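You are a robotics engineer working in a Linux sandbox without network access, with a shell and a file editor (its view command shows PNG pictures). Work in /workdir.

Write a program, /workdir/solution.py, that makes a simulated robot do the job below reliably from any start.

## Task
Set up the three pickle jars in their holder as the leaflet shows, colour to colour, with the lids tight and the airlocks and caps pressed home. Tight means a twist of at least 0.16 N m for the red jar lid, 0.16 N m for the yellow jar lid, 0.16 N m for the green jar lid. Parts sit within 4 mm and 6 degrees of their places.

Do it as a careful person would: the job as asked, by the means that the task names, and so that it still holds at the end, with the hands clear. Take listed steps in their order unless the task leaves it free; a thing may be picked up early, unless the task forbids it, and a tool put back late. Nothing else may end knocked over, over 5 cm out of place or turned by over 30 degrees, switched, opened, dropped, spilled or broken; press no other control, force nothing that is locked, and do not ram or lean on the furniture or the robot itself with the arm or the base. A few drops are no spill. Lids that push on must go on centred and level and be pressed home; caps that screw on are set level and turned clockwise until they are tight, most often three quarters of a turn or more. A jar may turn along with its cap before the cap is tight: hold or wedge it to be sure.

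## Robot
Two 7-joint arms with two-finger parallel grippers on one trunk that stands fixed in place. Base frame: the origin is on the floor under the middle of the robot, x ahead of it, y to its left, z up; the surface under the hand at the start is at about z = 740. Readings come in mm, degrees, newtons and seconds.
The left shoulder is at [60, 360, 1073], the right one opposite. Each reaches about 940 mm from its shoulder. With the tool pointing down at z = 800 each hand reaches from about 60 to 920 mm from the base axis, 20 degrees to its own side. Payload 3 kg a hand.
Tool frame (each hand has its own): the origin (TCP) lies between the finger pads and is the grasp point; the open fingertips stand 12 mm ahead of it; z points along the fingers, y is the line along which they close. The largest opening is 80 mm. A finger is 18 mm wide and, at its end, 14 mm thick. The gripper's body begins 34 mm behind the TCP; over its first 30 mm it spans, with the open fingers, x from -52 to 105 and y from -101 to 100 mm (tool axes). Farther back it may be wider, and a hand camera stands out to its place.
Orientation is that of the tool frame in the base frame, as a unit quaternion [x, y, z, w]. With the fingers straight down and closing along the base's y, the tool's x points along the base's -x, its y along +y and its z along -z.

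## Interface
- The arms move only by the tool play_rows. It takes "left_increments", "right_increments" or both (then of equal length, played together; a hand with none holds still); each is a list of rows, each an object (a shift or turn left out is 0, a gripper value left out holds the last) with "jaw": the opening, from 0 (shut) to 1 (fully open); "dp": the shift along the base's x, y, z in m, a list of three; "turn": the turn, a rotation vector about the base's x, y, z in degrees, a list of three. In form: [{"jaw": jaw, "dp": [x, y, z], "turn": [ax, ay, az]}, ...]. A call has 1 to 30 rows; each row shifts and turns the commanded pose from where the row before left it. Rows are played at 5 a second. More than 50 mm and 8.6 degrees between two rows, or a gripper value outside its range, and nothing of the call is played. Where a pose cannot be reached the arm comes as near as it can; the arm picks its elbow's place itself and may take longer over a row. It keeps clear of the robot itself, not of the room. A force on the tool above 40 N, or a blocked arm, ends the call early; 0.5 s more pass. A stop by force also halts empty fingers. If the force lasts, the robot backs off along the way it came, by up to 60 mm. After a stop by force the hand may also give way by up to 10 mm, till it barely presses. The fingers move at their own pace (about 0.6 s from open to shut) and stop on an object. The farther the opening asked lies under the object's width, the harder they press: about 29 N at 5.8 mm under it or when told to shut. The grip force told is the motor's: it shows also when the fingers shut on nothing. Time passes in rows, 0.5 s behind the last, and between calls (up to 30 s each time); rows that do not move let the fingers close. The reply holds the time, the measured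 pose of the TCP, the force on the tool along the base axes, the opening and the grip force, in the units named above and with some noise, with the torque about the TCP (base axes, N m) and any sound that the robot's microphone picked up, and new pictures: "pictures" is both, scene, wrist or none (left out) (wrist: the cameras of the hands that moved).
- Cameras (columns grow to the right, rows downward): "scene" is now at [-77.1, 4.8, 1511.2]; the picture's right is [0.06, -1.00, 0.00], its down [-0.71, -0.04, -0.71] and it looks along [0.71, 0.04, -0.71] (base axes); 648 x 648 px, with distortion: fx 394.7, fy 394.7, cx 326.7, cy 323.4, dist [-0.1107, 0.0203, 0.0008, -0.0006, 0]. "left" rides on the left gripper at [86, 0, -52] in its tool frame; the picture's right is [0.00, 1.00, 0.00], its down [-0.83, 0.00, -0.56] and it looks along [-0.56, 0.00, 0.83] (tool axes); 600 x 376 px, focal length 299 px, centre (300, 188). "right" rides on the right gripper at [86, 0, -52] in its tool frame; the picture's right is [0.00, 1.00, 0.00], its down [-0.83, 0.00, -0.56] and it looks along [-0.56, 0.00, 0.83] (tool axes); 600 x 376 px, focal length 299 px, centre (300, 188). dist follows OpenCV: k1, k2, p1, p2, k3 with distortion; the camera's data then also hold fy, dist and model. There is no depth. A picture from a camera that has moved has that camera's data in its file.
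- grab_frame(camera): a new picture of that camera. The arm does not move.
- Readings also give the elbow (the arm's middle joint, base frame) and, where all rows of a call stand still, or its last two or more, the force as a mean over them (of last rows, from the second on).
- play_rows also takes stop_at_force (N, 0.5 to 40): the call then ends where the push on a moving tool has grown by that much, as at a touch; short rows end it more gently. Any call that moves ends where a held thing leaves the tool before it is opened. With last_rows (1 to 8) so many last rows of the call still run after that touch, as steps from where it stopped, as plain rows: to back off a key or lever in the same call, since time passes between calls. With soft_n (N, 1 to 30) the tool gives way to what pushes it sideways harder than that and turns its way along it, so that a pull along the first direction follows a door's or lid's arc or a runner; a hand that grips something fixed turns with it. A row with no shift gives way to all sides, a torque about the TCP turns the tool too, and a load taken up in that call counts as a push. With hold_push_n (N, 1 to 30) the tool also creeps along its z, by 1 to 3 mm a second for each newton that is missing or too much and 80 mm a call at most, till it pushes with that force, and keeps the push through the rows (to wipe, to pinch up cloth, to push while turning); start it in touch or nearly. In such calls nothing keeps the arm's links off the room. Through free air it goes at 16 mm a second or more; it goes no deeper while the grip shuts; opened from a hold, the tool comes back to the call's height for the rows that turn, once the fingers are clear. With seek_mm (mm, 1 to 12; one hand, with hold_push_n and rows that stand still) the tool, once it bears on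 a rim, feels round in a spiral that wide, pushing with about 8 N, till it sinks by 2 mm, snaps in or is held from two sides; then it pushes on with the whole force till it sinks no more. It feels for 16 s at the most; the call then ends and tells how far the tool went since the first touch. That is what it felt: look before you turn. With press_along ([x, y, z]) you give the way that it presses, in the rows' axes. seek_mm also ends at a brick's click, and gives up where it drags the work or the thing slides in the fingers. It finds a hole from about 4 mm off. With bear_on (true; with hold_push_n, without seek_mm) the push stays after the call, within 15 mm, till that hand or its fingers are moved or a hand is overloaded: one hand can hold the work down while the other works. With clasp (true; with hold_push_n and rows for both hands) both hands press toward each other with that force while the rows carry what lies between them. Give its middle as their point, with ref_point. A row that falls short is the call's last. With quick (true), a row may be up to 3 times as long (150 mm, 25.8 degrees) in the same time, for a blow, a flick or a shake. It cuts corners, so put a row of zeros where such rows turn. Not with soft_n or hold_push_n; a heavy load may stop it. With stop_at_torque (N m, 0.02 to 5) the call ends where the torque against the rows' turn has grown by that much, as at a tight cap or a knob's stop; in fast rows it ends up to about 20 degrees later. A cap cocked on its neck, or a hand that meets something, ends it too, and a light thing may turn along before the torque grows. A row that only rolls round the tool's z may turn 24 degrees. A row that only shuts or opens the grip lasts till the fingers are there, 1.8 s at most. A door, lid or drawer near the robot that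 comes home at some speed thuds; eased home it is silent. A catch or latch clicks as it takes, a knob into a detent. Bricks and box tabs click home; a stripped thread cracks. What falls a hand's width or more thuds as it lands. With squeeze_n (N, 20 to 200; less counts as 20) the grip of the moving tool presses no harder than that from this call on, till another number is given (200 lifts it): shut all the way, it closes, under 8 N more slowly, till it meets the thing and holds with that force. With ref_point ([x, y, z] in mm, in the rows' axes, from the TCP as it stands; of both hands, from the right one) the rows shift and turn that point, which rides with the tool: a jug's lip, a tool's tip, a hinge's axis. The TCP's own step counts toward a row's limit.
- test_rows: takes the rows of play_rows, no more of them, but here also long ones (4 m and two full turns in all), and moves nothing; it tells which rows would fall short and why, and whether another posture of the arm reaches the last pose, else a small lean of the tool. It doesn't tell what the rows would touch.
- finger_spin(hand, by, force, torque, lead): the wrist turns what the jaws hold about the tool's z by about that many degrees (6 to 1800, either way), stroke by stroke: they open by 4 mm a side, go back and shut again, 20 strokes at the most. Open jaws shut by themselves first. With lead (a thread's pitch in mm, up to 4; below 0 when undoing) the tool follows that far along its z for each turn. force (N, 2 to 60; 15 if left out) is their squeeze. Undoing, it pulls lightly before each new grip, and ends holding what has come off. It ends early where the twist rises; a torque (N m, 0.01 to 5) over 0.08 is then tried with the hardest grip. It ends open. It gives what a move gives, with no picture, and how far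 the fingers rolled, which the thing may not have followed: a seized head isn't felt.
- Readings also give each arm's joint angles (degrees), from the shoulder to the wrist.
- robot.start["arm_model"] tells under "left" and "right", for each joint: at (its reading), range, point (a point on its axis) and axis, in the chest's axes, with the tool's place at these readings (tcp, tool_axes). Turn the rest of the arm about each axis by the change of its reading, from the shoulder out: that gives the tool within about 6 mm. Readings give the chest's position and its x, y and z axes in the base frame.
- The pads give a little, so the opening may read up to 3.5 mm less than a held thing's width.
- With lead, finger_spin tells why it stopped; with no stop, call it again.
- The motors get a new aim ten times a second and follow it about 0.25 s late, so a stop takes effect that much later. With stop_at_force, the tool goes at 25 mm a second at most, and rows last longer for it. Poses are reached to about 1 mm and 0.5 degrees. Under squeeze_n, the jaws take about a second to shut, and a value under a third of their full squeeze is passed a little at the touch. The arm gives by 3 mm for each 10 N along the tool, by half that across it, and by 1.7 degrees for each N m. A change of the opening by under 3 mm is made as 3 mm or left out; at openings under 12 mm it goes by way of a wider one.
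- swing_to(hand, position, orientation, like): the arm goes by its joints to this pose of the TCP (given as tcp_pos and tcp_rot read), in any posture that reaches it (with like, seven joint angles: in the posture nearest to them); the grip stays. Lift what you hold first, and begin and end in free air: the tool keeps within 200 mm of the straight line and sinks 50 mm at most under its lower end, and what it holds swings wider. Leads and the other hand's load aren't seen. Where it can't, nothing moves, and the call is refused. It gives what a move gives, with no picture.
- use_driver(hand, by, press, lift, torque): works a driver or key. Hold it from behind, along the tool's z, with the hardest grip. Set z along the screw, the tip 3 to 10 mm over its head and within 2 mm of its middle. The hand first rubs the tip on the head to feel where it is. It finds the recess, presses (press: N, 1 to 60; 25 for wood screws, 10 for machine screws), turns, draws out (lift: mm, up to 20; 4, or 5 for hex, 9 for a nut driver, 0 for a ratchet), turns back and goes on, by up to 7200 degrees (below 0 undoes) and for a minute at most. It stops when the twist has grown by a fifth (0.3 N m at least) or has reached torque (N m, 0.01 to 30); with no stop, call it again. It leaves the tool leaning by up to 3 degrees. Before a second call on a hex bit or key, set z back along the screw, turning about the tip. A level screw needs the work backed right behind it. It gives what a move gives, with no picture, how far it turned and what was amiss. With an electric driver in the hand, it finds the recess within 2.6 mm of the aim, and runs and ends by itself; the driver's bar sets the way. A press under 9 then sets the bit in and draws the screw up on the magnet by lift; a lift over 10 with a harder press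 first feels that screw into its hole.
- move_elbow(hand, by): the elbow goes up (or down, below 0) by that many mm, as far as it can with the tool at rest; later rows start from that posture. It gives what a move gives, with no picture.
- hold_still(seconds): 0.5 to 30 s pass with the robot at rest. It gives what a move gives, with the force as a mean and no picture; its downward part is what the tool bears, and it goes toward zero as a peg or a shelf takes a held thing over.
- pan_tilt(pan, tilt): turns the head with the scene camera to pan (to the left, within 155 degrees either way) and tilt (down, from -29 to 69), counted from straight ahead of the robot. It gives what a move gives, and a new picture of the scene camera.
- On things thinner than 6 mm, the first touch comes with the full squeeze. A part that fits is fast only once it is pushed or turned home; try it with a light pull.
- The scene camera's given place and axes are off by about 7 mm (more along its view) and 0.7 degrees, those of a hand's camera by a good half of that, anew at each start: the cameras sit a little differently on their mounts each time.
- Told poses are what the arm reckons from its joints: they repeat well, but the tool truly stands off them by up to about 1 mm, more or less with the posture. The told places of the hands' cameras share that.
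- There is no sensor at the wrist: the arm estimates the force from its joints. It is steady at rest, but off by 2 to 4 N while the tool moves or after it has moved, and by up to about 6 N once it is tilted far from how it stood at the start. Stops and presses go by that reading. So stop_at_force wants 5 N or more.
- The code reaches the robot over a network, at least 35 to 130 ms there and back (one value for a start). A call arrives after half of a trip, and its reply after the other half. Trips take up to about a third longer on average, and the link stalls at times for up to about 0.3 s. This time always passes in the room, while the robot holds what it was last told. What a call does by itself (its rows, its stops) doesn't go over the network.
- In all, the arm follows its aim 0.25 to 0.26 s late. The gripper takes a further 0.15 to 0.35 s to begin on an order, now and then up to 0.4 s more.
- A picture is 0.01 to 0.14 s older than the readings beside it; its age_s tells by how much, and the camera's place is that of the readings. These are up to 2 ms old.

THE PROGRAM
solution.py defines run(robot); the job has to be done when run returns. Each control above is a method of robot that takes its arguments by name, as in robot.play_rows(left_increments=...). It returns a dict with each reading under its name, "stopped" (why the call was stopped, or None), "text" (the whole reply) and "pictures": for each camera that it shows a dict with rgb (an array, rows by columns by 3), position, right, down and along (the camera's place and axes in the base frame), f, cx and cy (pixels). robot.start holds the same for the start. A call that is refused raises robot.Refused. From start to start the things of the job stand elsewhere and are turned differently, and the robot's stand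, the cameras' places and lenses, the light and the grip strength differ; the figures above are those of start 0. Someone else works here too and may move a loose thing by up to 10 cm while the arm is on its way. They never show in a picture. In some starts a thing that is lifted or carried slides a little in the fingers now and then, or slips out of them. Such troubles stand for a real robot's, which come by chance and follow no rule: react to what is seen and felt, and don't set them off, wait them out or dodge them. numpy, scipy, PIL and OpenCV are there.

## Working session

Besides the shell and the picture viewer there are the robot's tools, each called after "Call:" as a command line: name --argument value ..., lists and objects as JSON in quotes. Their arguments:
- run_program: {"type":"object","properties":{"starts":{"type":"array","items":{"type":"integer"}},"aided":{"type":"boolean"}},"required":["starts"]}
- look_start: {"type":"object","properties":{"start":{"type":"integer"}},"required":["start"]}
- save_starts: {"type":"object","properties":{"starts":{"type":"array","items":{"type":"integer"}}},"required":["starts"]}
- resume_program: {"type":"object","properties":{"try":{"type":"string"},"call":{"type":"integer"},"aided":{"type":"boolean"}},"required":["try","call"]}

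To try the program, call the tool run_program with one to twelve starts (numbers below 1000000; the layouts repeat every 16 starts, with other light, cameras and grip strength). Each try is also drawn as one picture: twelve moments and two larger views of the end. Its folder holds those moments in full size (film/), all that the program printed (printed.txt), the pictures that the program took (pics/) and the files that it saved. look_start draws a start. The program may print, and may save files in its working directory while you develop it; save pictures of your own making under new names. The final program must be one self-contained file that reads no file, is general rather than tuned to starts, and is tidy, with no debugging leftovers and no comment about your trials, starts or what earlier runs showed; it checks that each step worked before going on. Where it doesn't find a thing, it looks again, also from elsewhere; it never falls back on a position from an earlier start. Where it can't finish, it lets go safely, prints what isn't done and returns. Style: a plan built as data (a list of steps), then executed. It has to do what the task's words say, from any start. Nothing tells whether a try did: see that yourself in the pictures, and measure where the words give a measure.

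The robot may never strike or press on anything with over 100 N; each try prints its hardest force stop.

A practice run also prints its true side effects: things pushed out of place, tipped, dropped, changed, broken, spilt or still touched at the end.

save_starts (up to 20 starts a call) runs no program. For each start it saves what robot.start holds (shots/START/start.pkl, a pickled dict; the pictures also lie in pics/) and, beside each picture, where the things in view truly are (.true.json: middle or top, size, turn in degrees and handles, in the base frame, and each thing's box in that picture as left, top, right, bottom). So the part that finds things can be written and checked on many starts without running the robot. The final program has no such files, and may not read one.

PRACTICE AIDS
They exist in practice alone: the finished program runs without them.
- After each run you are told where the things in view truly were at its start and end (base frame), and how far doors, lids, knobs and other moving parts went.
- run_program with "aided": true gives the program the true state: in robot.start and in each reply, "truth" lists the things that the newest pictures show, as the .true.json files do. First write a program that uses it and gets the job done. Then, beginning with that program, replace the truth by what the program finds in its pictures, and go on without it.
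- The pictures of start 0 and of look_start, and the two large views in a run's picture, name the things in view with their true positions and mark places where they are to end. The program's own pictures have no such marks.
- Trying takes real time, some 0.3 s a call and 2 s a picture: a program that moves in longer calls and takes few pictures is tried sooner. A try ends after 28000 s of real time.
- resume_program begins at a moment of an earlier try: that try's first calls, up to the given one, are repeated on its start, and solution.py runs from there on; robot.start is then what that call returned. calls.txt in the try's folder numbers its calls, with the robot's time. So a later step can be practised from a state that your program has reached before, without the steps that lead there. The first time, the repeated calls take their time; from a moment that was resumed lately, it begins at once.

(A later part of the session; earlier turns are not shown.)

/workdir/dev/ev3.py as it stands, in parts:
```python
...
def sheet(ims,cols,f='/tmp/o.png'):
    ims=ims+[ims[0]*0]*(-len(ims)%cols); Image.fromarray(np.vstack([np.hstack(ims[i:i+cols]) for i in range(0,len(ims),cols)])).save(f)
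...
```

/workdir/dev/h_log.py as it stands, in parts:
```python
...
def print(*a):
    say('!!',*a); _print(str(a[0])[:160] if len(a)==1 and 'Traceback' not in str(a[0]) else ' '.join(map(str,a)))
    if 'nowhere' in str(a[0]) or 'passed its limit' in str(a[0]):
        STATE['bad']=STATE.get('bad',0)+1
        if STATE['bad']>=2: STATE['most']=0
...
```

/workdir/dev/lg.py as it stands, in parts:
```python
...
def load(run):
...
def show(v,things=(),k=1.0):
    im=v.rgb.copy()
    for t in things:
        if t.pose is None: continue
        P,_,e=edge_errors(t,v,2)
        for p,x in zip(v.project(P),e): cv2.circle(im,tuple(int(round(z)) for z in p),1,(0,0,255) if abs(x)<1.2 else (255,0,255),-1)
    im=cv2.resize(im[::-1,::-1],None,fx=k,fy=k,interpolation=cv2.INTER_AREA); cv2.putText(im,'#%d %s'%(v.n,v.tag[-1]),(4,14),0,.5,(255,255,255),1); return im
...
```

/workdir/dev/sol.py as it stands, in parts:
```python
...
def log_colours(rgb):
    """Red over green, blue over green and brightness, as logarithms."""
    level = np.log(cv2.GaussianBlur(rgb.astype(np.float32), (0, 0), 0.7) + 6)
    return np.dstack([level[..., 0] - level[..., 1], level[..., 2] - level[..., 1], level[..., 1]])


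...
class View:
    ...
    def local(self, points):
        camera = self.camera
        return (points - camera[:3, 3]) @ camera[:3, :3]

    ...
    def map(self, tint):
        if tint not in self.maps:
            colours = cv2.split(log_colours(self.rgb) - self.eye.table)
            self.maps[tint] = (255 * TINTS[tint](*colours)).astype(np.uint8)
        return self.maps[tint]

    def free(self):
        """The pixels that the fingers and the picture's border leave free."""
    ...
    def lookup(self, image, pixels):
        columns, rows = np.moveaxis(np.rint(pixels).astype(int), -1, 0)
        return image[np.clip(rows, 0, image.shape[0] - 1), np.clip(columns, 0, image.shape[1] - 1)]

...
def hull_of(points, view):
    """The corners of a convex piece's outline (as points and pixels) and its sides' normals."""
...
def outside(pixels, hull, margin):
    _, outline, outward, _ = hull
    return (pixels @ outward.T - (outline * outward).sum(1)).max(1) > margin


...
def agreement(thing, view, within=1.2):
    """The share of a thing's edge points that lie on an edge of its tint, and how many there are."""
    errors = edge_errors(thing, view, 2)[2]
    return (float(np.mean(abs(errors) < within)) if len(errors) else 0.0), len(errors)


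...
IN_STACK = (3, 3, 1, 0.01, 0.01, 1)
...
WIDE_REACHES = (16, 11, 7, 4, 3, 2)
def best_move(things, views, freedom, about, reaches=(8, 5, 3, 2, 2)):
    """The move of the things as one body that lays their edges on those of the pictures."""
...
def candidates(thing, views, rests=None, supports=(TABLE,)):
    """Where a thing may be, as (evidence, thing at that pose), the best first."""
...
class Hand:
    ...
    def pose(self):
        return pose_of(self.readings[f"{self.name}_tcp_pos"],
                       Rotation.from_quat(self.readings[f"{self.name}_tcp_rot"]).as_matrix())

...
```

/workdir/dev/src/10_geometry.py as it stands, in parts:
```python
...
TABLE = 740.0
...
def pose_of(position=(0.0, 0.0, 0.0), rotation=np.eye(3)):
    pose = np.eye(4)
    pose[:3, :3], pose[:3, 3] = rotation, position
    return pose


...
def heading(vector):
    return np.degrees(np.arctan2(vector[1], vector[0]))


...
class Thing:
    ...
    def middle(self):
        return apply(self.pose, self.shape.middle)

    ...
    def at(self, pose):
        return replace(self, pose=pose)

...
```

```bash
cd /workdir; grep -n -B10 -A4 '!!' runs/018_start108/trace.txt | head -70 | cut -c1-220; echo ======; grep -n -B10 -A3 '!!' runs/018_start104/trace.txt | head -30 | cut -c1-220
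```

```text
42- 302.1 #208    seated red jar ag 0.87/100 err (-0.6,0.4,-0.0) lean 0.0/0 fast False
43- 302.1 #208 STEP stand the green jar in its pocket
44- 302.1 #208   take green jar (772.5,310.2,799.0) left slant 10 skew 0 cost 1.1 
45- 314.5 #216    recheck True green jar ag 0.97/97 err (-0.8,1.4,-0.0) lean 0.0/0
46- 317.9 #218     feel 8.0 free (0.4,-0.2,-0.3) z 853.6
47- 317.9 #219    recheck True green jar ag 0.88/120 err (-0.7,1.3,-0.0) lean 0.0/0
48- 319.6 #220     shut 51.4 26.2
49- 328.6 #226    grasp green jar ag 0.99/120 err (0.2,1.5,0.6) lean 0.1/0 change (0.1,0.1,-0.9) (0.0,-0.0,0.1)
50- 328.6 #226    SEARCH holder
51- 480.1 #337    VAULT right
52: 608.1 #419 !! stand the green jar in its pocket: the holder is nowhere to be seen
53- 608.1 #419 STEP stand the green jar in its pocket
54- 615.6 #423     feel 8.0 touch (0.5,-0.6,11.7) z 858.4
55- 617.7 #426    recheck False green jar ag 0.00/96 err (26.0,9.0,0.0) lean 0.0/0
56- 617.7 #426    SEARCH green jar
--
188-1092.3 #692    grasp red airlock ag 0.95/210 err (0.7,1.1,-0.8) lean 0.8/0 change (-0.1,-0.7,-0.3) (0.2,-0.2,-0.4)
189-1092.3 #692    holder True holder ag 0.00/0 err (0.0,-0.2,-0.0) lean 0.0/0
190-1092.3 #692    lined red lid ag 0.21/149 err (-0.2,0.1,-0.5) lean 0.0/0 off (0.9,-0.9) z 927.6
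191-1095.1 #694     feel 8.0 free (0.1,0.2,3.1) z 927.7
192-1098.8 #695     ['heard: snap']
193-1098.8 #695     feel 29.0 touch (1.1,0.2,27.4) z 926.1
194-1100.9 #698    seated red airlock ag 0.00/91 err (-0.2,0.1,-0.0) lean 0.0/0 fast True
195-1100.9 #698 STEP press the green airlock into its lid
196-1100.9 #698   take green airlock (407.6,227.3,756.0) right slant 60 skew 0 cost 6.0 
197-1111.6 #706    VAULT right
198:1111.6 #707 !! press the green airlock into its lid: swing_to was refused: it found no way there; nothing moved
199-1111.6 #707 STEP press the green airlock into its lid
200-1111.6 #707   take green airlock (407.6,227.3,756.0) right slant 60 skew 0 cost 6.0 
201-1111.6 #710    VAULT right
202:1111.6 #711 !! press the green airlock into its lid: swing_to was refused: it found no way there; nothing moved
203-1111.6 #711 STEP press the green airlock into its lid
204-1111.6 #711   take green airlock (407.6,227.3,756.0) right slant 60 skew 0 cost 6.0 
205-1111.6 #714    VAULT right
206:1111.6 #715 !! press the green airlock into its lid: swing_to was refused: it found no way there; nothing moved
207-1111.6 #715 STEP press the green airlock into its lid
208-1111.6 #715   take green airlock (407.6,227.3,756.0) right slant 60 skew 0 cost 6.0 
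209-1111.6 #718    VAULT right
210:1111.6 #719 !! press the green airlock into its lid: swing_to was refused: it found no way there; nothing moved
211-1111.6 #719 STEP press the green airlock into its lid
212-1111.6 #719   take green airlock (407.6,227.3,756.0) right slant 60 skew 0 cost 6.0 
213-1111.6 #722    VAULT right
214:1111.6 #723 !! press the green airlock into its lid: swing_to was refused: it found no way there; nothing moved
215-1111.6 #723 STEP press the green airlock into its lid
216-1111.6 #723   take green airlock (407.6,227.3,756.0) right slant 60 skew 0 cost 6.0 
217-1111.6 #726    VAULT right
218:1111.6 #727 !! press the green airlock into its lid: swing_to was refused: it found no way there; nothing moved
219-1111.6 #727 STEP press the green airlock into its lid
220-1111.6 #727   take green airlock (407.6,227.3,756.0) right slant 60 skew 0 cost 6.0 
221-1111.6 #730    VAULT right
222:1111.6 #731 !! press the green airlock into its lid: swing_to was refused: it found no way there; nothing moved
223-1111.6 #731 STEP press the green airlock into its lid
224-1111.6 #731   take green airlock (407.6,227.3,756.0) right slant 60 skew 0 cost 6.0 
225-1111.6 #734    VAULT right
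226:1111.6 #735 !! press the green airlock into its lid: swing_to was refused: it found no way there; nothing moved
227-1111.6 #735 STEP let go
228-1111.6 #735 STEP withdraw
229-1111.6 #735 STEP withdraw
230:1111.6 #735 !! Not done: press the green airlock into its lid; press the yellow cap onto its airlock; press the red cap onto its airlock; press the green cap onto its airlock; look the jars over
231:1111.6 #735 !! cpu 152 views 133 calls 735 t 1111.6
======
134- 537.4 #348     feel 8.0 free (-0.4,0.1,-0.5) z 873.0
135- 577.6 #349     finger_spin ['fingers rolled: 422.0', 'strokes: 5', 'stopped: the twist at the wrist rose to the torque asked for'] [713.8, 39.8, 867.4]
136- 579.9 #352    shows True green lid ag 0.99/192 err (-0.0,-0.4,-0.1) lean 0.0/0
137- 579.9 #352 STEP press the yellow airlock into its lid
138- 579.9 #352   take yellow airlock (744.8,-185.0,756.0) right slant 60 skew 0 cost 8.4 
139- 589.3 #357    recheck True yellow airlock ag 0.53/88 err (1.4,-0.2,-0.0) lean 90.0/90
140- 592.7 #359     feel 8.0 free (0.4,-0.6,-0.4) z 755.6
141- 592.7 #360    recheck True yellow airlock ag 0.63/49 err (0.9,-0.4,-0.0) lean 90.0/90
142- 594.1 #361     shut 31.8 37.1
143- 606.7 #368    grasp yellow airlock ag 0.00/81 err (0.5,0.2,0.6) lean 0.0/1 change (-0.0,-0.0,0.0) (-0.0,-0.0,0.0)
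144: 606.7 #368 !! press the yellow airlock into its lid: the yellow airlock does not show in the fingers as it should
145- 606.7 #368 STEP press the yellow airlock into its lid
146: 606.7 #368 !! press the yellow airlock into its lid: there is no place to put the yellow airlock down
147- 606.7 #368 STEP press the yellow airlock into its lid
148: 606.7 #368 !! press the yellow airlock into its lid: there is no place to put the yellow airlock down
149- 606.7 #368 STEP press the yellow airlock into its lid
150: 606.7 #368 !! press the yellow airlock into its lid: there is no place to put the yellow airlock down
151- 606.7 #368 STEP press the yellow airlock into its lid
152: 606.7 #368 !! press the yellow airlock into its lid: there is no place to put the yellow airlock down
153- 606.7 #368 STEP press the yellow airlock into its lid
154: 606.7 #368 !! press the yellow airlock into its lid: there is no place to put the yellow airlock down
155- 606.7 #368 STEP press the yellow airlock into its lid
156: 606.7 #368 !! press the yellow airlock into its lid: there is no place to put the yellow airlock down
157- 606.7 #368 STEP press the yellow airlock into its lid
158: 606.7 #368 !! press the yellow airlock into its lid: there is no place to put the yellow airlock down
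159- 606.7 #368 STEP let go
160: 606.7 #368 !! let go: there is no place to put the yellow airlock down
161- 606.7 #368 STEP withdraw
162- 606.7 #368 STEP withdraw
163: 620.7 #373 !! Not done: press the yellow airlock into its lid; press the red airlock into its lid; press the green airlock into its lid; press the yellow cap onto its airlock; press the red cap onto its airlock; pre
```

```bash
cd /workdir; python3 dev/lg.py 018_start104 357 360 368 && cp /tmp/o.png /tmp/a.png; python3 dev/lg.py 018_start108 208 226 426 && cp /tmp/o.png /tmp/b.png; ls runs/018_start104 runs/018_start106; sed -n 470,484p runs/018_start106/calls.txt | cut -c1-300
```

```text
runs/018_start104:
calls.txt
film
film.png
log.pkl
pics
printed.txt
solution.py
trace.txt

runs/018_start106:
calls.txt
film
film.png
log.pkl
pics
printed.txt
solution.py
trace.txt
470 787.7 s test_rows
471 791.0 s play_rows
472 792.0 s play_rows
473 794.4 s play_rows
474 795.8 s play_rows
475 796.7 s play_rows
476 796.8 s grab_frame
477 797.0 s test_rows
478 797.1 s test_rows
479 797.2 s test_rows
480 798.6 s play_rows
481 798.7 s test_rows
482 798.8 s test_rows
483 798.9 s test_rows
484 801.6 s play_rows
```

View /tmp/a.png

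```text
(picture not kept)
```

View /tmp/b.png

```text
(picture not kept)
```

```bash
cd /workdir; cat > /tmp/t1.py <<'E'
import sys; sys.path.insert(0,'/workdir/dev')
from lg import *
V=load('018_start108'); v=[v for v in V if v.n==226][0]
H=v.T['holder',None]; print(H.middle,heading(H.pose[:3,0])); print([x for x in v.truth if 'holder' in x['name'] or 'jar' in x['name']])
plain=[t for t in v.things if t.kind=='holder' or t.placed]
for t in plain: print(t.name,agreement(t,v))
move=best_move(plain,[v],IN_STACK,pose_of(H.middle),WIDE_REACHES)
for t in plain: print(t.name,agreement(t.at(move@t.pose),v),t.at(move@t.pose).middle-t.middle)
ims=[show(v,plain),show(v,[t.at(move@t.pose) for t in plain]),np.dstack([v.map('oak'),v.map('green print'),v.map('yellow print')])[::-1,::-1].copy()]
w=[w for w in V if w.n>226 and w.n<250]
for x in w[:3]:
    ims+= [show(x,[H])]
for x in w[:3]:
    ims+= [np.dstack([x.map('oak'),x.map('green print'),x.map('yellow print')])[::-1,::-1].copy()]
    print(x.n,agreement(H,x),[(round(a,2),b.middle.round()) for a,b in candidates(H,[x])])
sheet(ims,3)
E
python3 /tmp/t1.py | cut -c1-600; sed -n 52,75p runs/018_start108/trace.txt | cut -c1-200
```

```text
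[648.08839137  -7.57721641 756.99905536] -87.76298426436274
[{'name': 'oak jar holder', 'centre': [649.0, -8.0, 757.0], 'size': [296.0, 96.0, 34.0], 'yaw': -88.0, 'tilt': 0, 'foot_top_z': [740.0, 774.0]}, {'name': 'red label jar', 'centre': [645.0, 87.0, 808.0], 'size': [58.0, 58.0, 118.0], 'yaw': 92.0, 'tilt': 0, 'foot_top_z': [749.0, 867.0]}, {'name': 'yellow label jar', 'centre': [649.0, -8.0, 808.0], 'size': [58.0, 58.0, 118.0], 'yaw': -88.0, 'tilt': 0, 'foot_top_z': [749.0, 867.0]}, {'name': 'green label jar', 'centre': [651.0, -105.0, 844.0], 'size': [58.0, 58.0, 118.0], 'yaw': -178.0, 'tilt': 0, 'foot_top_z': [785.0, 903.0]}, {'name': 'red jar l
holder (0.15717092337917485, 509)
yellow jar (0.0, 0)
red jar (0.0, 0)
holder (0.32149532710280376, 535) [1.81615453 0.03143834 1.08868077]
yellow jar (0.0, 0) [1.81606847 0.03156257 1.08868077]
red jar (0.0, 0) [2.87576875 0.06703631 1.08843546]
231 (0.6707317073170732, 82) []
236 (0.4727272727272727, 55) []
242 (0.5, 114) []
 608.1 #419 !! stand the green jar in its pocket: the holder is nowhere to be seen
 608.1 #419 STEP stand the green jar in its pocket
 615.6 #423     feel 8.0 touch (0.5,-0.6,11.7) z 858.4
 617.7 #426    recheck False green jar ag 0.00/96 err (26.0,9.0,0.0) lean 0.0/0
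 617.7 #426    SEARCH green jar
 641.4 #444    found green jar (433.0,-108.4,799.0) lean 0 
 641.4 #444   take green jar (433.0,-108.4,799.0) left slant 10 skew 0 cost 1.1 
 655.0 #452    recheck True green jar ag 0.97/98 err (0.1,1.6,-0.0) lean 0.0/0
 658.4 #454     feel 8.0 free (0.0,0.9,-0.4) z 853.5
 658.4 #455    recheck True green jar ag 0.99/120 err (-0.1,1.0,-0.0) lean 0.0/0
 660.1 #456     shut 51.4 26.2
 665.1 #461    grasp green jar ag 1.00/120 err (0.3,1.5,0.5) lean 0.3/0 change (0.1,0.8,-1.2) (-0.0,0.3,0.5)
 665.1 #461    holder True holder ag 0.79/385 err (0.7,0.7,-0.0) lean 0.0/0
 665.1 #461    lined holder ag 0.79/385 err (0.7,0.7,-0.0) lean 0.0/0 off (1.3,0.3) z 861.6
 668.8 #463     feel 8.0 free (0.1,-0.6,4.2) z 862.8
 671.7 #466    shows True green jar ag 0.97/99 err (-0.1,1.5,-0.3) lean 0.0/0
 671.7 #466    seated green jar ag 0.92/99 err (0.3,1.8,0.0) lean 0.0/0 fast False
 671.7 #466 STEP put a weight into the yellow jar
 671.7 #466   take yellow weight (596.0,282.9,753.5) left slant 0 skew 0 cost 0.2 
 678.5 #471    recheck True yellow weight ag 0.92/120 err (0.6,1.4,0.5) lean 0.0/0
 681.9 #473     feel 8.0 free (0.2,-0.6,-0.2) z 765.8
 681.9 #474    recheck True yellow weight ag 0.94/106 err (0.7,1.6,0.5) lean 0.0/0
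 683.3 #475     shut 13.2 25.3
 691.0 #481    grasp yellow weight ag 0.82/78 err (0.5,0.8,0.5) lean 0.3/0 change (0.7,-0.5,-0.3) (0.0,0.0,-0.0)
```

View /tmp/o.png

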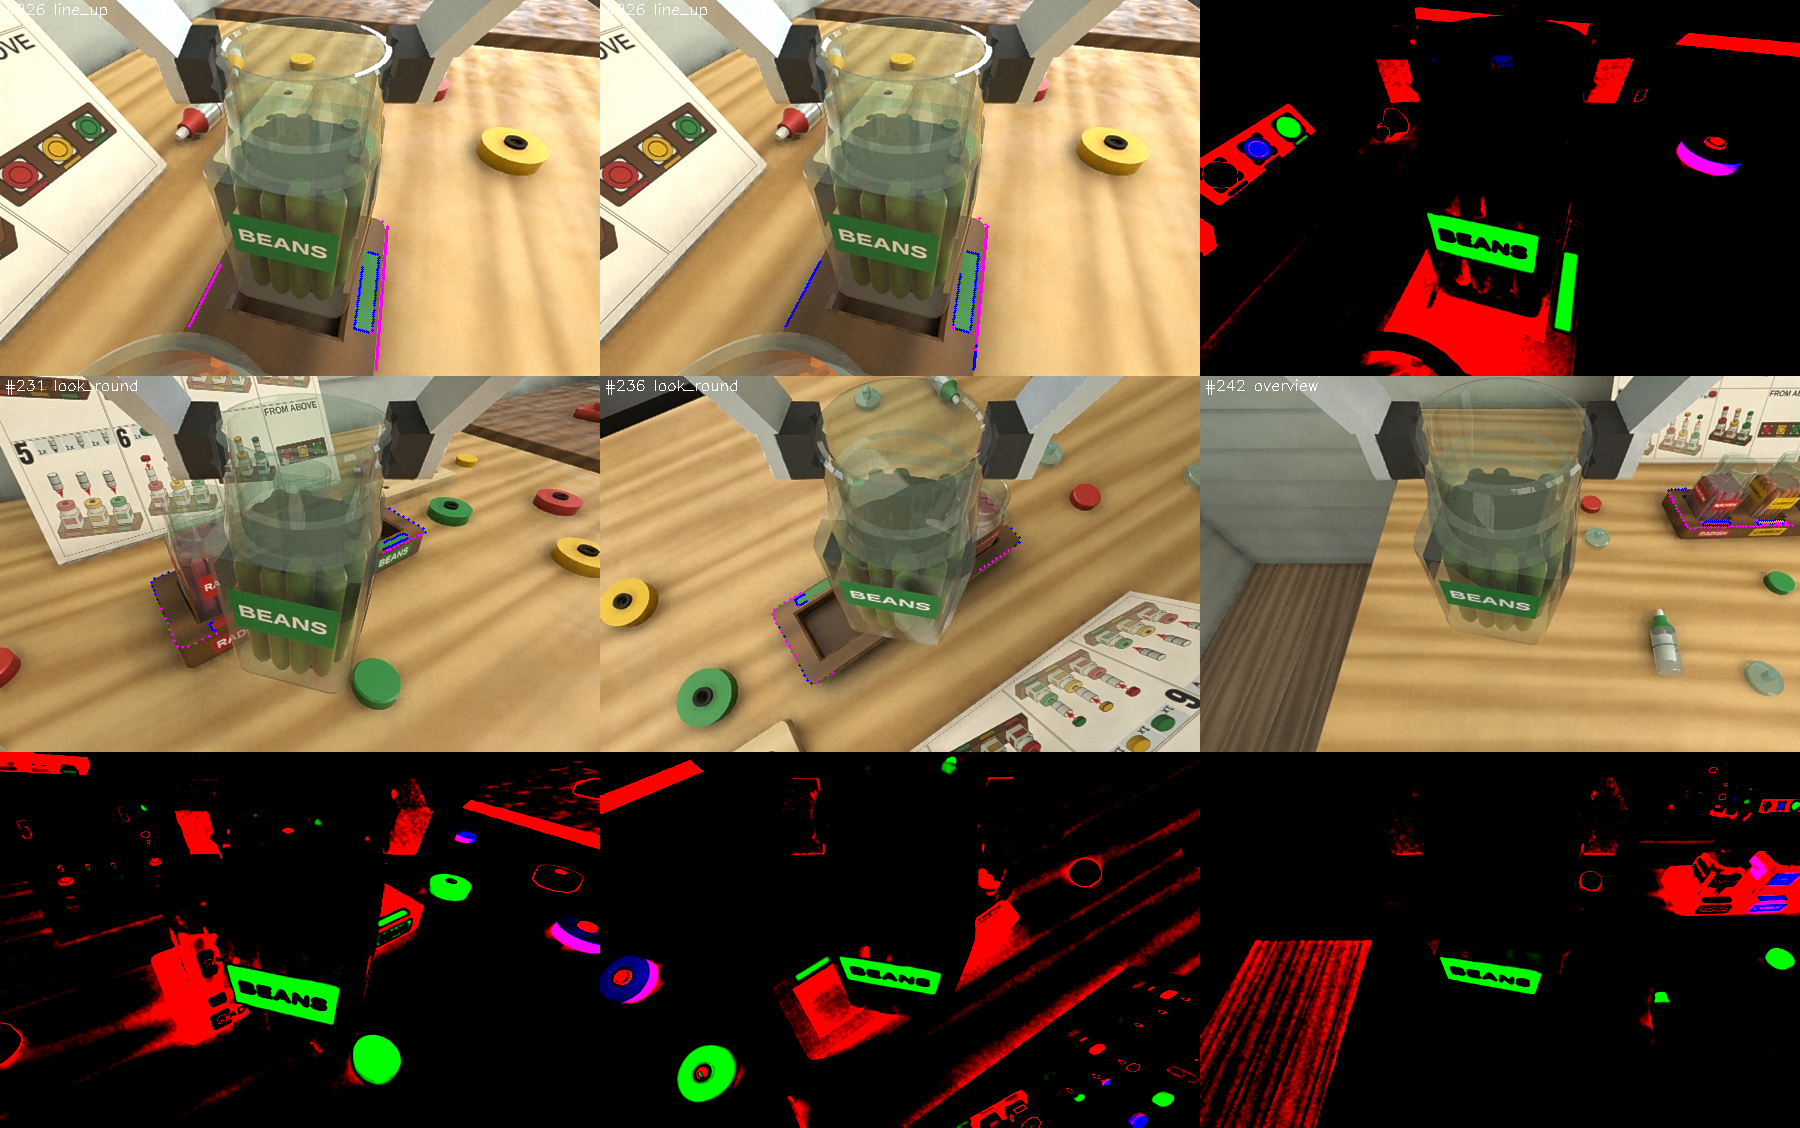

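```bash
cd /workdir; cat > /tmp/t2.py <<'E'
import sys; sys.path.insert(0,'/workdir/dev')
from lg import *
def tab(v):
    ys,xs=np.mgrid[4:376:8,4:600:8]; px=np.c_[xs.ravel(),ys.ravel()]
    cam=v.camera; rays=np.c_[(px-v.centre)/v.focal,np.ones(len(px))]@cam[:3,:3].T
    r=(TABLE-cam[2,3])/np.minimum(rays[:,2],-1e-3); P=cam[:3,3]+rays*r[:,None]
    ok=(P[:,0]>330)&(P[:,0]<1000)&(abs(P[:,1])<560)&(v.lookup(v.free(),px)>0)
    for t in v.things:
        if t.pose is not None:
            s=t.points; s=s[v.local(s)[:,2]>20]
            if len(s)>2: ok&=outside(px,hull_of(s,v),4)
    C=log_colours(v.rgb)[px[ok,1],px[ok,0]]-v.eye.table
    return (np.median(C,0) if ok.sum()>20 else np.full(3,np.nan)),ok.sum(),(np.percentile(C[:,2],[10,90]) if ok.sum()>20 else [0,0])
for s in range(101,109):
    V=load('018_start%d'%s); R=[tab(v) for v in V]; M=np.array([r[0] for r in R])
    print(s,len(V),'few',sum(r[1]<200 for r in R),'p0/5/50/95/100',*[np.nanpercentile(M[:,k],[0,5,50,95,100]).round(2) for k in range(3)])
    if s==108: print([(v.n,r[0].round(2),r[1],np.round(r[2],2)) for v,r in zip(V,R) if v.n in (208,226,231,242)])
E
python3 /tmp/t2.py
```

```text
101 93 few 3 p0/5/50/95/100 [-0.02 -0.02  0.    0.02  0.03] [-0.06 -0.04 -0.01  0.03  0.05] [-0.47 -0.21 -0.01  0.13  0.2 ]
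102 138 few 11 p0/5/50/95/100 [-0.03 -0.02  0.    0.02  0.02] [-0.04 -0.03 -0.01  0.05  0.08] [-0.3  -0.15 -0.03  0.13  0.22]
103 99 few 5 p0/5/50/95/100 [-0.04 -0.02  0.    0.01  0.03] [-0.04 -0.03 -0.01  0.05  0.14] [-0.23 -0.19  0.01  0.13  0.15]
104 73 few 0 p0/5/50/95/100 [-0.02 -0.01  0.01  0.02  0.04] [-0.05 -0.03 -0.01  0.03  0.05] [-0.38 -0.21 -0.04  0.08  0.15]
105 144 few 10 p0/5/50/95/100 [-0.18 -0.02 -0.    0.01  0.03] [-0.05 -0.04 -0.01  0.05  0.24] [-0.96 -0.19  0.    0.12  0.16]
106 88 few 4 p0/5/50/95/100 [-0.05 -0.02  0.    0.02  0.02] [-0.03 -0.02 -0.01  0.04  0.18] [-0.37 -0.14  0.04  0.15  0.23]
107 110 few 5 p0/5/50/95/100 [-0.03 -0.01  0.    0.02  0.02] [-0.03 -0.03 -0.01  0.06  0.08] [-0.51 -0.22  0.01  0.14  0.2 ]
108 133 few 4 p0/5/50/95/100 [-0.03 -0.02  0.    0.01  0.02] [-0.04 -0.03 -0.01  0.04  0.13] [-0.27 -0.18 -0.02  0.11  0.23]
[(208, array([ 0.02, -0.03, -0.13], dtype=float32), np.int64(741), array([-0.27,  0.01])), (226, array([-0.02,  0.07,  0.23], dtype=float32), np.int64(1215), array([-0.06,  0.35])), (231, array([ 0.  , -0.01, -0.01], dtype=float32), np.int64(1503), array([-0.22,  0.13])), (242, array([ 0.01, -0.03,  0.04], dtype=float32), np.int64(614), array([-0.16,  0.16]))]
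```

```bash
cd /workdir; for s in 101 102 103 105 107; do echo == $s; grep -n -E '!!|SEARCH|found|VAULT|STOP' runs/018_start$s/trace.txt | cut -c1-170; done; grep -n -B14 -A12 'could not be lined' runs/018_start102/trace.txt | cut -c1-200
```

```text
== 101
216: 802.7 #471 !! All three jars are set up.
217: 802.7 #471 !! cpu 92 views 93 calls 471 t 802.7
== 102
173: 620.3 #389    SEARCH holder
174: 680.3 #431    found holder (779.9,67.2,757.0) lean 0 
179: 693.5 #441    SEARCH holder
180: 932.9 #606    found holder (779.7,66.6,757.0) lean 0 
186: 945.9 #616 !! press the yellow cap onto its airlock: the yellow cap could not be lined up with its seat
201: 996.3 #648 !! press the yellow cap onto its airlock: the left arm fell short of its aim
236:1081.0 #713 !! All three jars are set up.
237:1081.0 #713 !! cpu 106 views 138 calls 713 t 1081.0
== 103
10: 154.6 #113    SEARCH green airlock
11: 192.2 #137    found green airlock (473.6,70.3,756.0) lean 90 
221: 821.1 #514 !! All three jars are set up.
222: 821.1 #514 !! cpu 95 views 99 calls 514 t 821.1
== 105
10: 155.2 #114    SEARCH red airlock
11: 194.9 #140    found red airlock (587.4,58.0,756.0) lean 90 
16: 212.1 #149 !! stand the yellow jar in its pocket: the hand met something over the yellow jar
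18: 212.1 #149    SEARCH yellow jar
19: 249.4 #175    found yellow jar (961.6,381.6,799.0) lean 0 
33: 305.1 #208     STOP play_rows stopped in row 3 (right hand): the held thing left the tool; the commanded pose is now the measured one
34: 305.1 #208 !! stand the yellow jar in its pocket: the yellow jar slipped out of the fingers
36: 305.1 #208    SEARCH yellow jar
37: 350.0 #238    found yellow jar (418.6,31.4,769.0) lean 90 
203: 905.4 #569     STOP play_rows stopped in row 4 (right hand): the held thing left the tool; the commanded pose is now the measured one
204: 905.4 #569 !! press the green airlock into its lid: the green airlock slipped out of the fingers
206: 905.4 #569    SEARCH green airlock
207: 986.4 #636    found green airlock (802.2,-480.0,756.0) lean 90 
251:1100.1 #716    SEARCH green cap
252:1133.4 #741    found green cap (615.4,-404.5,746.5) lean 180 
267:1181.3 #773     STOP play_rows stopped in row 5 (right hand): the held thing left the tool; the commanded pose is now the measured one
268:1181.3 #773 !! press the green cap onto its airlock: the green cap slipped out of the fingers
270:1181.3 #773    SEARCH green cap
271:1227.4 #803    found green cap (645.3,174.8,759.0) lean 90 
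272:1227.4 #803 !! press the green cap onto its airlock: no way was found to bring the green cap to its seat
274:1227.4 #803 !! press the green cap onto its airlock: no way was found to bring the green cap to its seat
276:1227.4 #803 !! press the green cap onto its airlock: no way was found to bring the green cap to its seat
278:1227.4 #803 !! press the green cap onto its airlock: no way was found to bring the green cap to its seat
280:1227.4 #803 !! press the green cap onto its airlock: no way was found to bring the green cap to its seat
282:1227.4 #803 !! press the green cap onto its airlock: no way was found to bring the green cap to its seat
284:1227.4 #803 !! press the green cap onto its airlock: no way was found to bring the green cap to its seat
288:1237.8 #807 !! Not done: press the green cap onto its airlock; look the jars over
289:1237.8 #807 !! cpu 132 views 144 calls 807 t 1237.8
== 107
10: 186.1 #120    SEARCH red airlock
11: 233.2 #147    found red airlock (480.4,74.1,756.0) lean 90 
246: 959.1 #583 !! All three jars are set up.
247: 959.1 #583 !! cpu 107 views 110 calls 583 t 959.1
172- 620.3 #389    grasp yellow cap ag 1.00/48 err (2.7,-0.1,-1.7) lean 10.2/12 change (0.3,0.2,-4.1) (-0.3,-10.3,0.2)
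173- 620.3 #389    SEARCH holder
174- 680.3 #431    found holder (779.9,67.2,757.0) lean 0 
175- 680.3 #431    holder False holder ag 0.00/9 err (-1.1,0.2,-0.0) lean 0.0/0
176- 690.4 #436    grasp yellow cap ag 0.56/95 err (3.4,-0.1,-5.7) lean 10.9/2 change (0.7,-0.1,4.1) (0.3,10.7,-0.1)
177- 690.4 #436    holder True holder ag 0.00/8 err (-0.4,-0.3,-0.0) lean 0.0/0
178- 693.5 #441    grasp yellow cap ag 1.00/51 err (2.6,-0.6,-1.7) lean 10.8/13 change (-0.7,0.5,-3.5) (-0.1,-10.6,0.1)
179- 693.5 #441    SEARCH holder
180- 932.9 #606    found holder (779.7,66.6,757.0) lean 0 
181- 932.9 #606    holder False holder ag 0.00/9 err (-1.3,-0.4,-0.0) lean 0.0/0
182- 943.0 #611    grasp yellow cap ag 0.54/92 err (4.7,-0.2,-5.5) lean 10.5/2 change (-0.6,-0.9,3.8) (0.2,10.3,0.1)
183- 943.0 #611    holder True holder ag 0.00/8 err (-0.0,-0.7,-0.0) lean 0.0/0
184- 945.9 #616    grasp yellow cap ag 1.00/48 err (3.2,-0.6,-2.0) lean 10.2/12 change (0.3,0.2,-3.7) (-0.1,-10.1,0.1)
185- 945.9 #616    holder True holder ag 0.00/8 err (-0.3,0.2,-0.0) lean 0.0/0
186: 945.9 #616 !! press the yellow cap onto its airlock: the yellow cap could not be lined up with its seat
187- 945.9 #616 STEP press the yellow cap onto its airlock
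188- 954.5 #621     feel 8.0 free (-0.2,0.6,4.0) z 755.2
189- 956.8 #624    recheck True yellow cap ag 0.42/120 err (-0.9,-0.2,0.5) lean 0.0/0
190- 956.8 #624   take yellow cap (597.1,39.8,746.5) left slant 5 skew 0 cost 0.2 
191- 970.9 #633    recheck True yellow cap ag 1.00/120 err (-0.8,1.0,0.5) lean 0.0/0
192- 974.1 #635     feel 8.0 free (-0.4,0.1,0.2) z 754.4
193- 974.1 #636    recheck True yellow cap ag 0.97/120 err (-0.7,1.1,0.5) lean 0.0/0
194- 976.0 #637     shut 36.8 30.8
195- 983.1 #643    grasp yellow cap ag 0.99/88 err (1.6,0.9,-1.4) lean 0.1/0 change (-0.8,1.2,1.7) (0.1,-0.0,-0.0)
196- 983.1 #643    holder True holder ag 0.81/294 err (-0.5,1.1,-0.0) lean 0.0/0
197- 983.1 #643    lined yellow airlock ag 0.03/88 err (0.4,-0.6,-0.0) lean 0.0/0 off (-1.2,-0.5) z 959.5
198- 986.1 #645     feel 8.0 free (0.6,0.5,2.7) z 959.2
```

View /workdir/runs/018_start105/film.png

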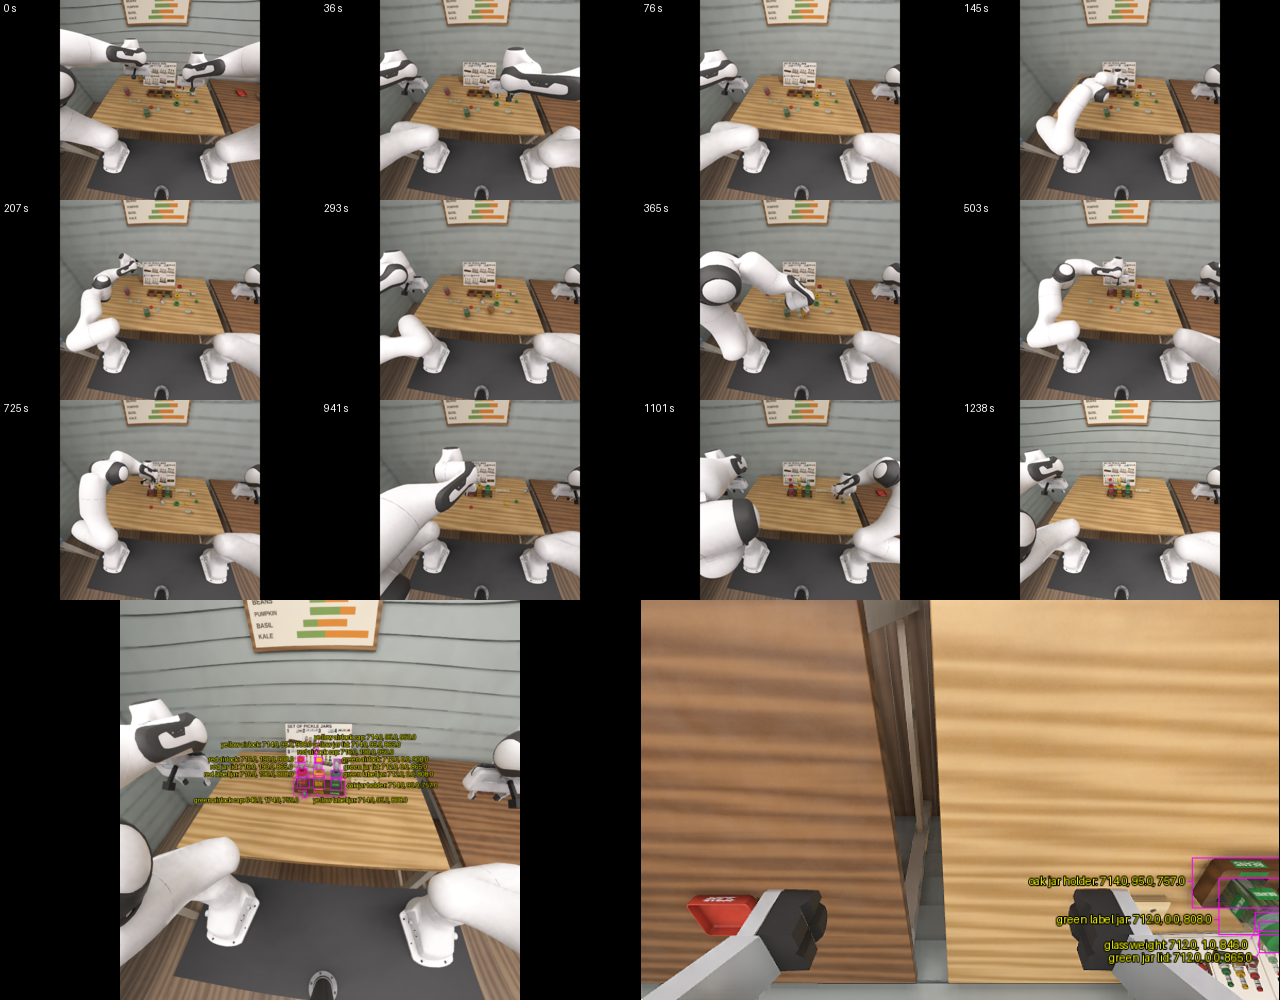

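```bash
cd /workdir; sed -n '11,50p;196,212p;248,272p' runs/018_start105/trace.txt | cut -c1-190; sed -n '198,206p' runs/018_start102/trace.txt | cut -c1-190
```

```text
 194.9 #140    found red airlock (587.4,58.0,756.0) lean 90 
 194.9 #140 STEP stand the yellow jar in its pocket
 194.9 #140   take yellow jar (960.5,380.5,799.0) left slant 45 skew 0 cost 14.3 to (460.0,-40.0,740.0) lean 0
 207.5 #146    recheck True yellow jar ag 0.00/6 err (-1.5,-1.5,0.0) lean 0.0/0
 211.0 #148     feel 8.0 touch (0.3,1.1,25.5) z 885.1
 212.1 #149 !! stand the yellow jar in its pocket: the hand met something over the yellow jar
 212.1 #149 STEP stand the yellow jar in its pocket
 212.1 #149    SEARCH yellow jar
 249.4 #175    found yellow jar (961.6,381.6,799.0) lean 0 
 249.4 #175   take yellow jar (961.6,381.6,799.0) left slant 45 skew 0 cost 13.2 to (460.0,-40.0,740.0) lean 0
 259.4 #180    recheck True yellow jar ag 0.00/7 err (-0.4,-0.4,0.0) lean 0.0/0
 262.8 #182     feel 8.0 free (-0.2,2.4,0.2) z 859.8
 262.8 #183    recheck True yellow jar ag 0.60/240 err (-1.3,-2.9,0.0) lean 0.0/0
 264.1 #184     feel 8.0 free (0.3,-2.5,0.2) z 859.8
 265.9 #185     shut 51.8 38.3
 282.9 #191     feel 8.0 touch (-0.9,-0.1,5.7) z 859.6
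 285.0 #194    recheck True yellow jar ag 0.00/0 err (-1.0,0.0,0.0) lean 0.0/0
 285.0 #194   take yellow jar (460.0,-40.0,799.0) right slant 10 skew 0 cost 0.3 
 298.7 #203    recheck True yellow jar ag 0.99/96 err (-0.8,-1.5,-0.0) lean 0.0/0
 301.9 #205     feel 8.0 free (0.5,-0.1,1.0) z 854.9
 301.9 #206    recheck True yellow jar ag 0.59/120 err (-1.2,-1.6,-0.0) lean 0.0/0
 303.8 #207     shut 51.8 38.4
 305.1 #208     STOP play_rows stopped in row 3 (right hand): the held thing left the tool; the commanded pose is now the measured one
 305.1 #208 !! stand the yellow jar in its pocket: the yellow jar slipped out of the fingers
 305.1 #208 STEP stand the yellow jar in its pocket
 305.1 #208    SEARCH yellow jar
 350.0 #238    found yellow jar (418.6,31.4,769.0) lean 90 
 350.0 #238   take yellow jar (418.6,31.4,769.0) left slant 65 skew 0 cost 19.7 to (460.0,-40.0,740.0) lean 0
 367.0 #244    recheck True yellow jar ag 0.99/120 err (-0.7,0.9,-0.0) lean 90.0/90
 370.4 #246     feel 8.0 free (-0.9,-0.7,-0.2) z 785.1
 370.4 #247    recheck True yellow jar ag 0.00/0 err (-0.7,0.9,-0.0) lean 90.0/90
 372.3 #248     shut 57.9 37.5
 385.3 #255     feel 8.0 touch (0.2,-0.5,6.8) z 791.5
 387.4 #258    recheck True yellow jar ag 0.00/0 err (0.0,0.0,0.0) lean 0.0/0
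 387.4 #258   take yellow jar (460.0,-40.0,799.0) right slant 10 skew 0 cost 0.3 
 403.2 #267    recheck True yellow jar ag 1.00/96 err (-0.0,-1.1,-0.0) lean 0.0/0
 406.4 #269     feel 8.0 free (-0.4,-0.6,-0.3) z 853.6
 406.4 #270    recheck True yellow jar ag 0.56/120 err (-1.0,-1.0,-0.0) lean 0.0/0
 408.2 #271     shut 51.8 37.8
 413.5 #276    grasp yellow jar ag 1.00/120 err (-0.5,-1.6,0.4) lean 1.2/0 change (-0.4,-0.8,-0.9) (0.0,1.1,0.3)
 881.4 #553 STEP press the green airlock into its lid
 881.4 #553   take green airlock (731.6,-294.5,756.0) right slant 65 skew 0 cost 6.1 
 895.4 #561    recheck True green airlock ag 0.94/175 err (0.1,-1.7,-0.0) lean 90.0/90
 898.9 #563     feel 8.0 free (-0.1,-0.4,-0.3) z 755.7
 898.9 #564    recheck True green airlock ag 0.61/259 err (-0.0,-1.5,0.0) lean 90.0/90
 900.5 #565     shut 31.4 38.0
 905.4 #569     ['heard: thud']
 905.4 #569     STOP play_rows stopped in row 4 (right hand): the held thing left the tool; the commanded pose is now the measured one
 905.4 #569 !! press the green airlock into its lid: the green airlock slipped out of the fingers
 905.4 #569 STEP press the green airlock into its lid
 905.4 #569    SEARCH green airlock
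 986.4 #636    found green airlock (802.2,-480.0,756.0) lean 90 
 986.4 #636   take green airlock (802.2,-480.0,756.0) right slant 60 skew 0 cost 5.8 
 995.3 #642    recheck True green airlock ag 0.98/175 err (-0.9,-0.0,0.0) lean 90.0/90
 998.5 #644     feel 8.0 free (-0.4,-0.4,-0.3) z 755.7
 998.5 #645    recheck True green airlock ag 0.83/256 err (-0.6,-0.8,0.0) lean 90.0/90
1000.3 #646     shut 31.4 38.2
1095.9 #712    recheck True green cap ag 0.73/120 err (-0.4,-1.2,0.5) lean 0.0/0
1099.1 #714     feel 8.0 free (0.1,0.3,-0.0) z 753.5
1099.1 #715    recheck False green cap ag 0.00/120 err (9.6,72.8,0.5) lean 0.0/0
1100.1 #716    SEARCH green cap
1133.4 #741    found green cap (615.4,-404.5,746.5) lean 180 
1133.4 #741   take green cap (615.4,-404.5,746.5) right slant 145 skew 0 cost 4.4 to (575.4,-155.4,759.0) lean 90
1144.6 #747    recheck True green cap ag 0.23/120 err (-1.3,-0.9,0.5) lean 180.0/0
1148.0 #749     feel 8.0 free (-0.0,-1.0,-0.7) z 758.2
1148.0 #750    recheck True green cap ag 0.29/100 err (1.0,3.5,0.5) lean 180.0/0
1149.0 #751     feel 8.0 free (-0.3,0.2,0.2) z 759.1
1150.7 #752     shut 36.8 37.9
1160.8 #757     feel 8.0 touch (0.0,-0.0,1.6) z 756.4
1162.9 #760    recheck True green cap ag 0.92/102 err (-0.9,-0.7,0.0) lean 90.0/90
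1162.9 #760   take green cap (582.1,-157.7,759.0) right slant 40 skew 0 cost 2.9 
1171.3 #765    recheck True green cap ag 0.93/100 err (1.0,-2.9,0.0) lean 90.0/90
1174.7 #767     feel 8.0 free (0.5,-1.2,0.1) z 759.1
1174.7 #768    recheck True green cap ag 0.87/120 err (1.2,-2.1,0.0) lean 90.0/90
1176.6 #769     shut 36.6 37.4
1181.3 #773     ['heard: thud']
1181.3 #773     STOP play_rows stopped in row 5 (right hand): the held thing left the tool; the commanded pose is now the measured one
1181.3 #773 !! press the green cap onto its airlock: the green cap slipped out of the fingers
1181.3 #773 STEP press the green cap onto its airlock
1181.3 #773    SEARCH green cap
1227.4 #803    found green cap (645.3,174.8,759.0) lean 90 
1227.4 #803 !! press the green cap onto its airlock: no way was found to bring the green cap to its seat
 986.1 #645     feel 8.0 free (0.6,0.5,2.7) z 959.2
 992.5 #646     ['heard: snap']
 992.5 #646     feel 29.0 touch (1.8,0.4,19.5) z 949.7
 996.3 #648 !! press the yellow cap onto its airlock: the left arm fell short of its aim
 996.3 #648 STEP press the yellow cap onto its airlock
 996.3 #648 STEP press the red cap onto its airlock
 996.3 #648   take red cap (677.4,-18.5,746.5) left slant 0 skew 0 cost 0.1 
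 999.4 #652    recheck True red cap ag 1.00/119 err (0.2,0.8,0.5) lean 0.0/0
1002.9 #654     feel 8.0 free (-0.1,0.2,-0.5) z 753.0
```

```bash
cd /workdir; ls shots | tr '\n' ' '
python3 dev/lg.py 018_start102 389 436 441 && cp /tmp/o.png /tmp/a.png
```

```text
0 1 10 1003 1009 11 12 13 14 15 16 19 2 20 25 3 35 4 41 5 6 7 8 9 
```

Call:
save_starts --starts '[102,104,105,106,108]'

```text
shots/102: start.pkl, pics/000_scene.true.json, pics/000_right.true.json, pics/000_left.true.json
shots/104: start.pkl, pics/000_scene.true.json, pics/000_right.true.json, pics/000_left.true.json
shots/105: start.pkl, pics/000_scene.true.json, pics/000_right.true.json, pics/000_left.true.json
shots/106: start.pkl, pics/000_scene.true.json, pics/000_right.true.json, pics/000_left.true.json
shots/108: start.pkl, pics/000_scene.true.json, pics/000_right.true.json, pics/000_left.true.json
```

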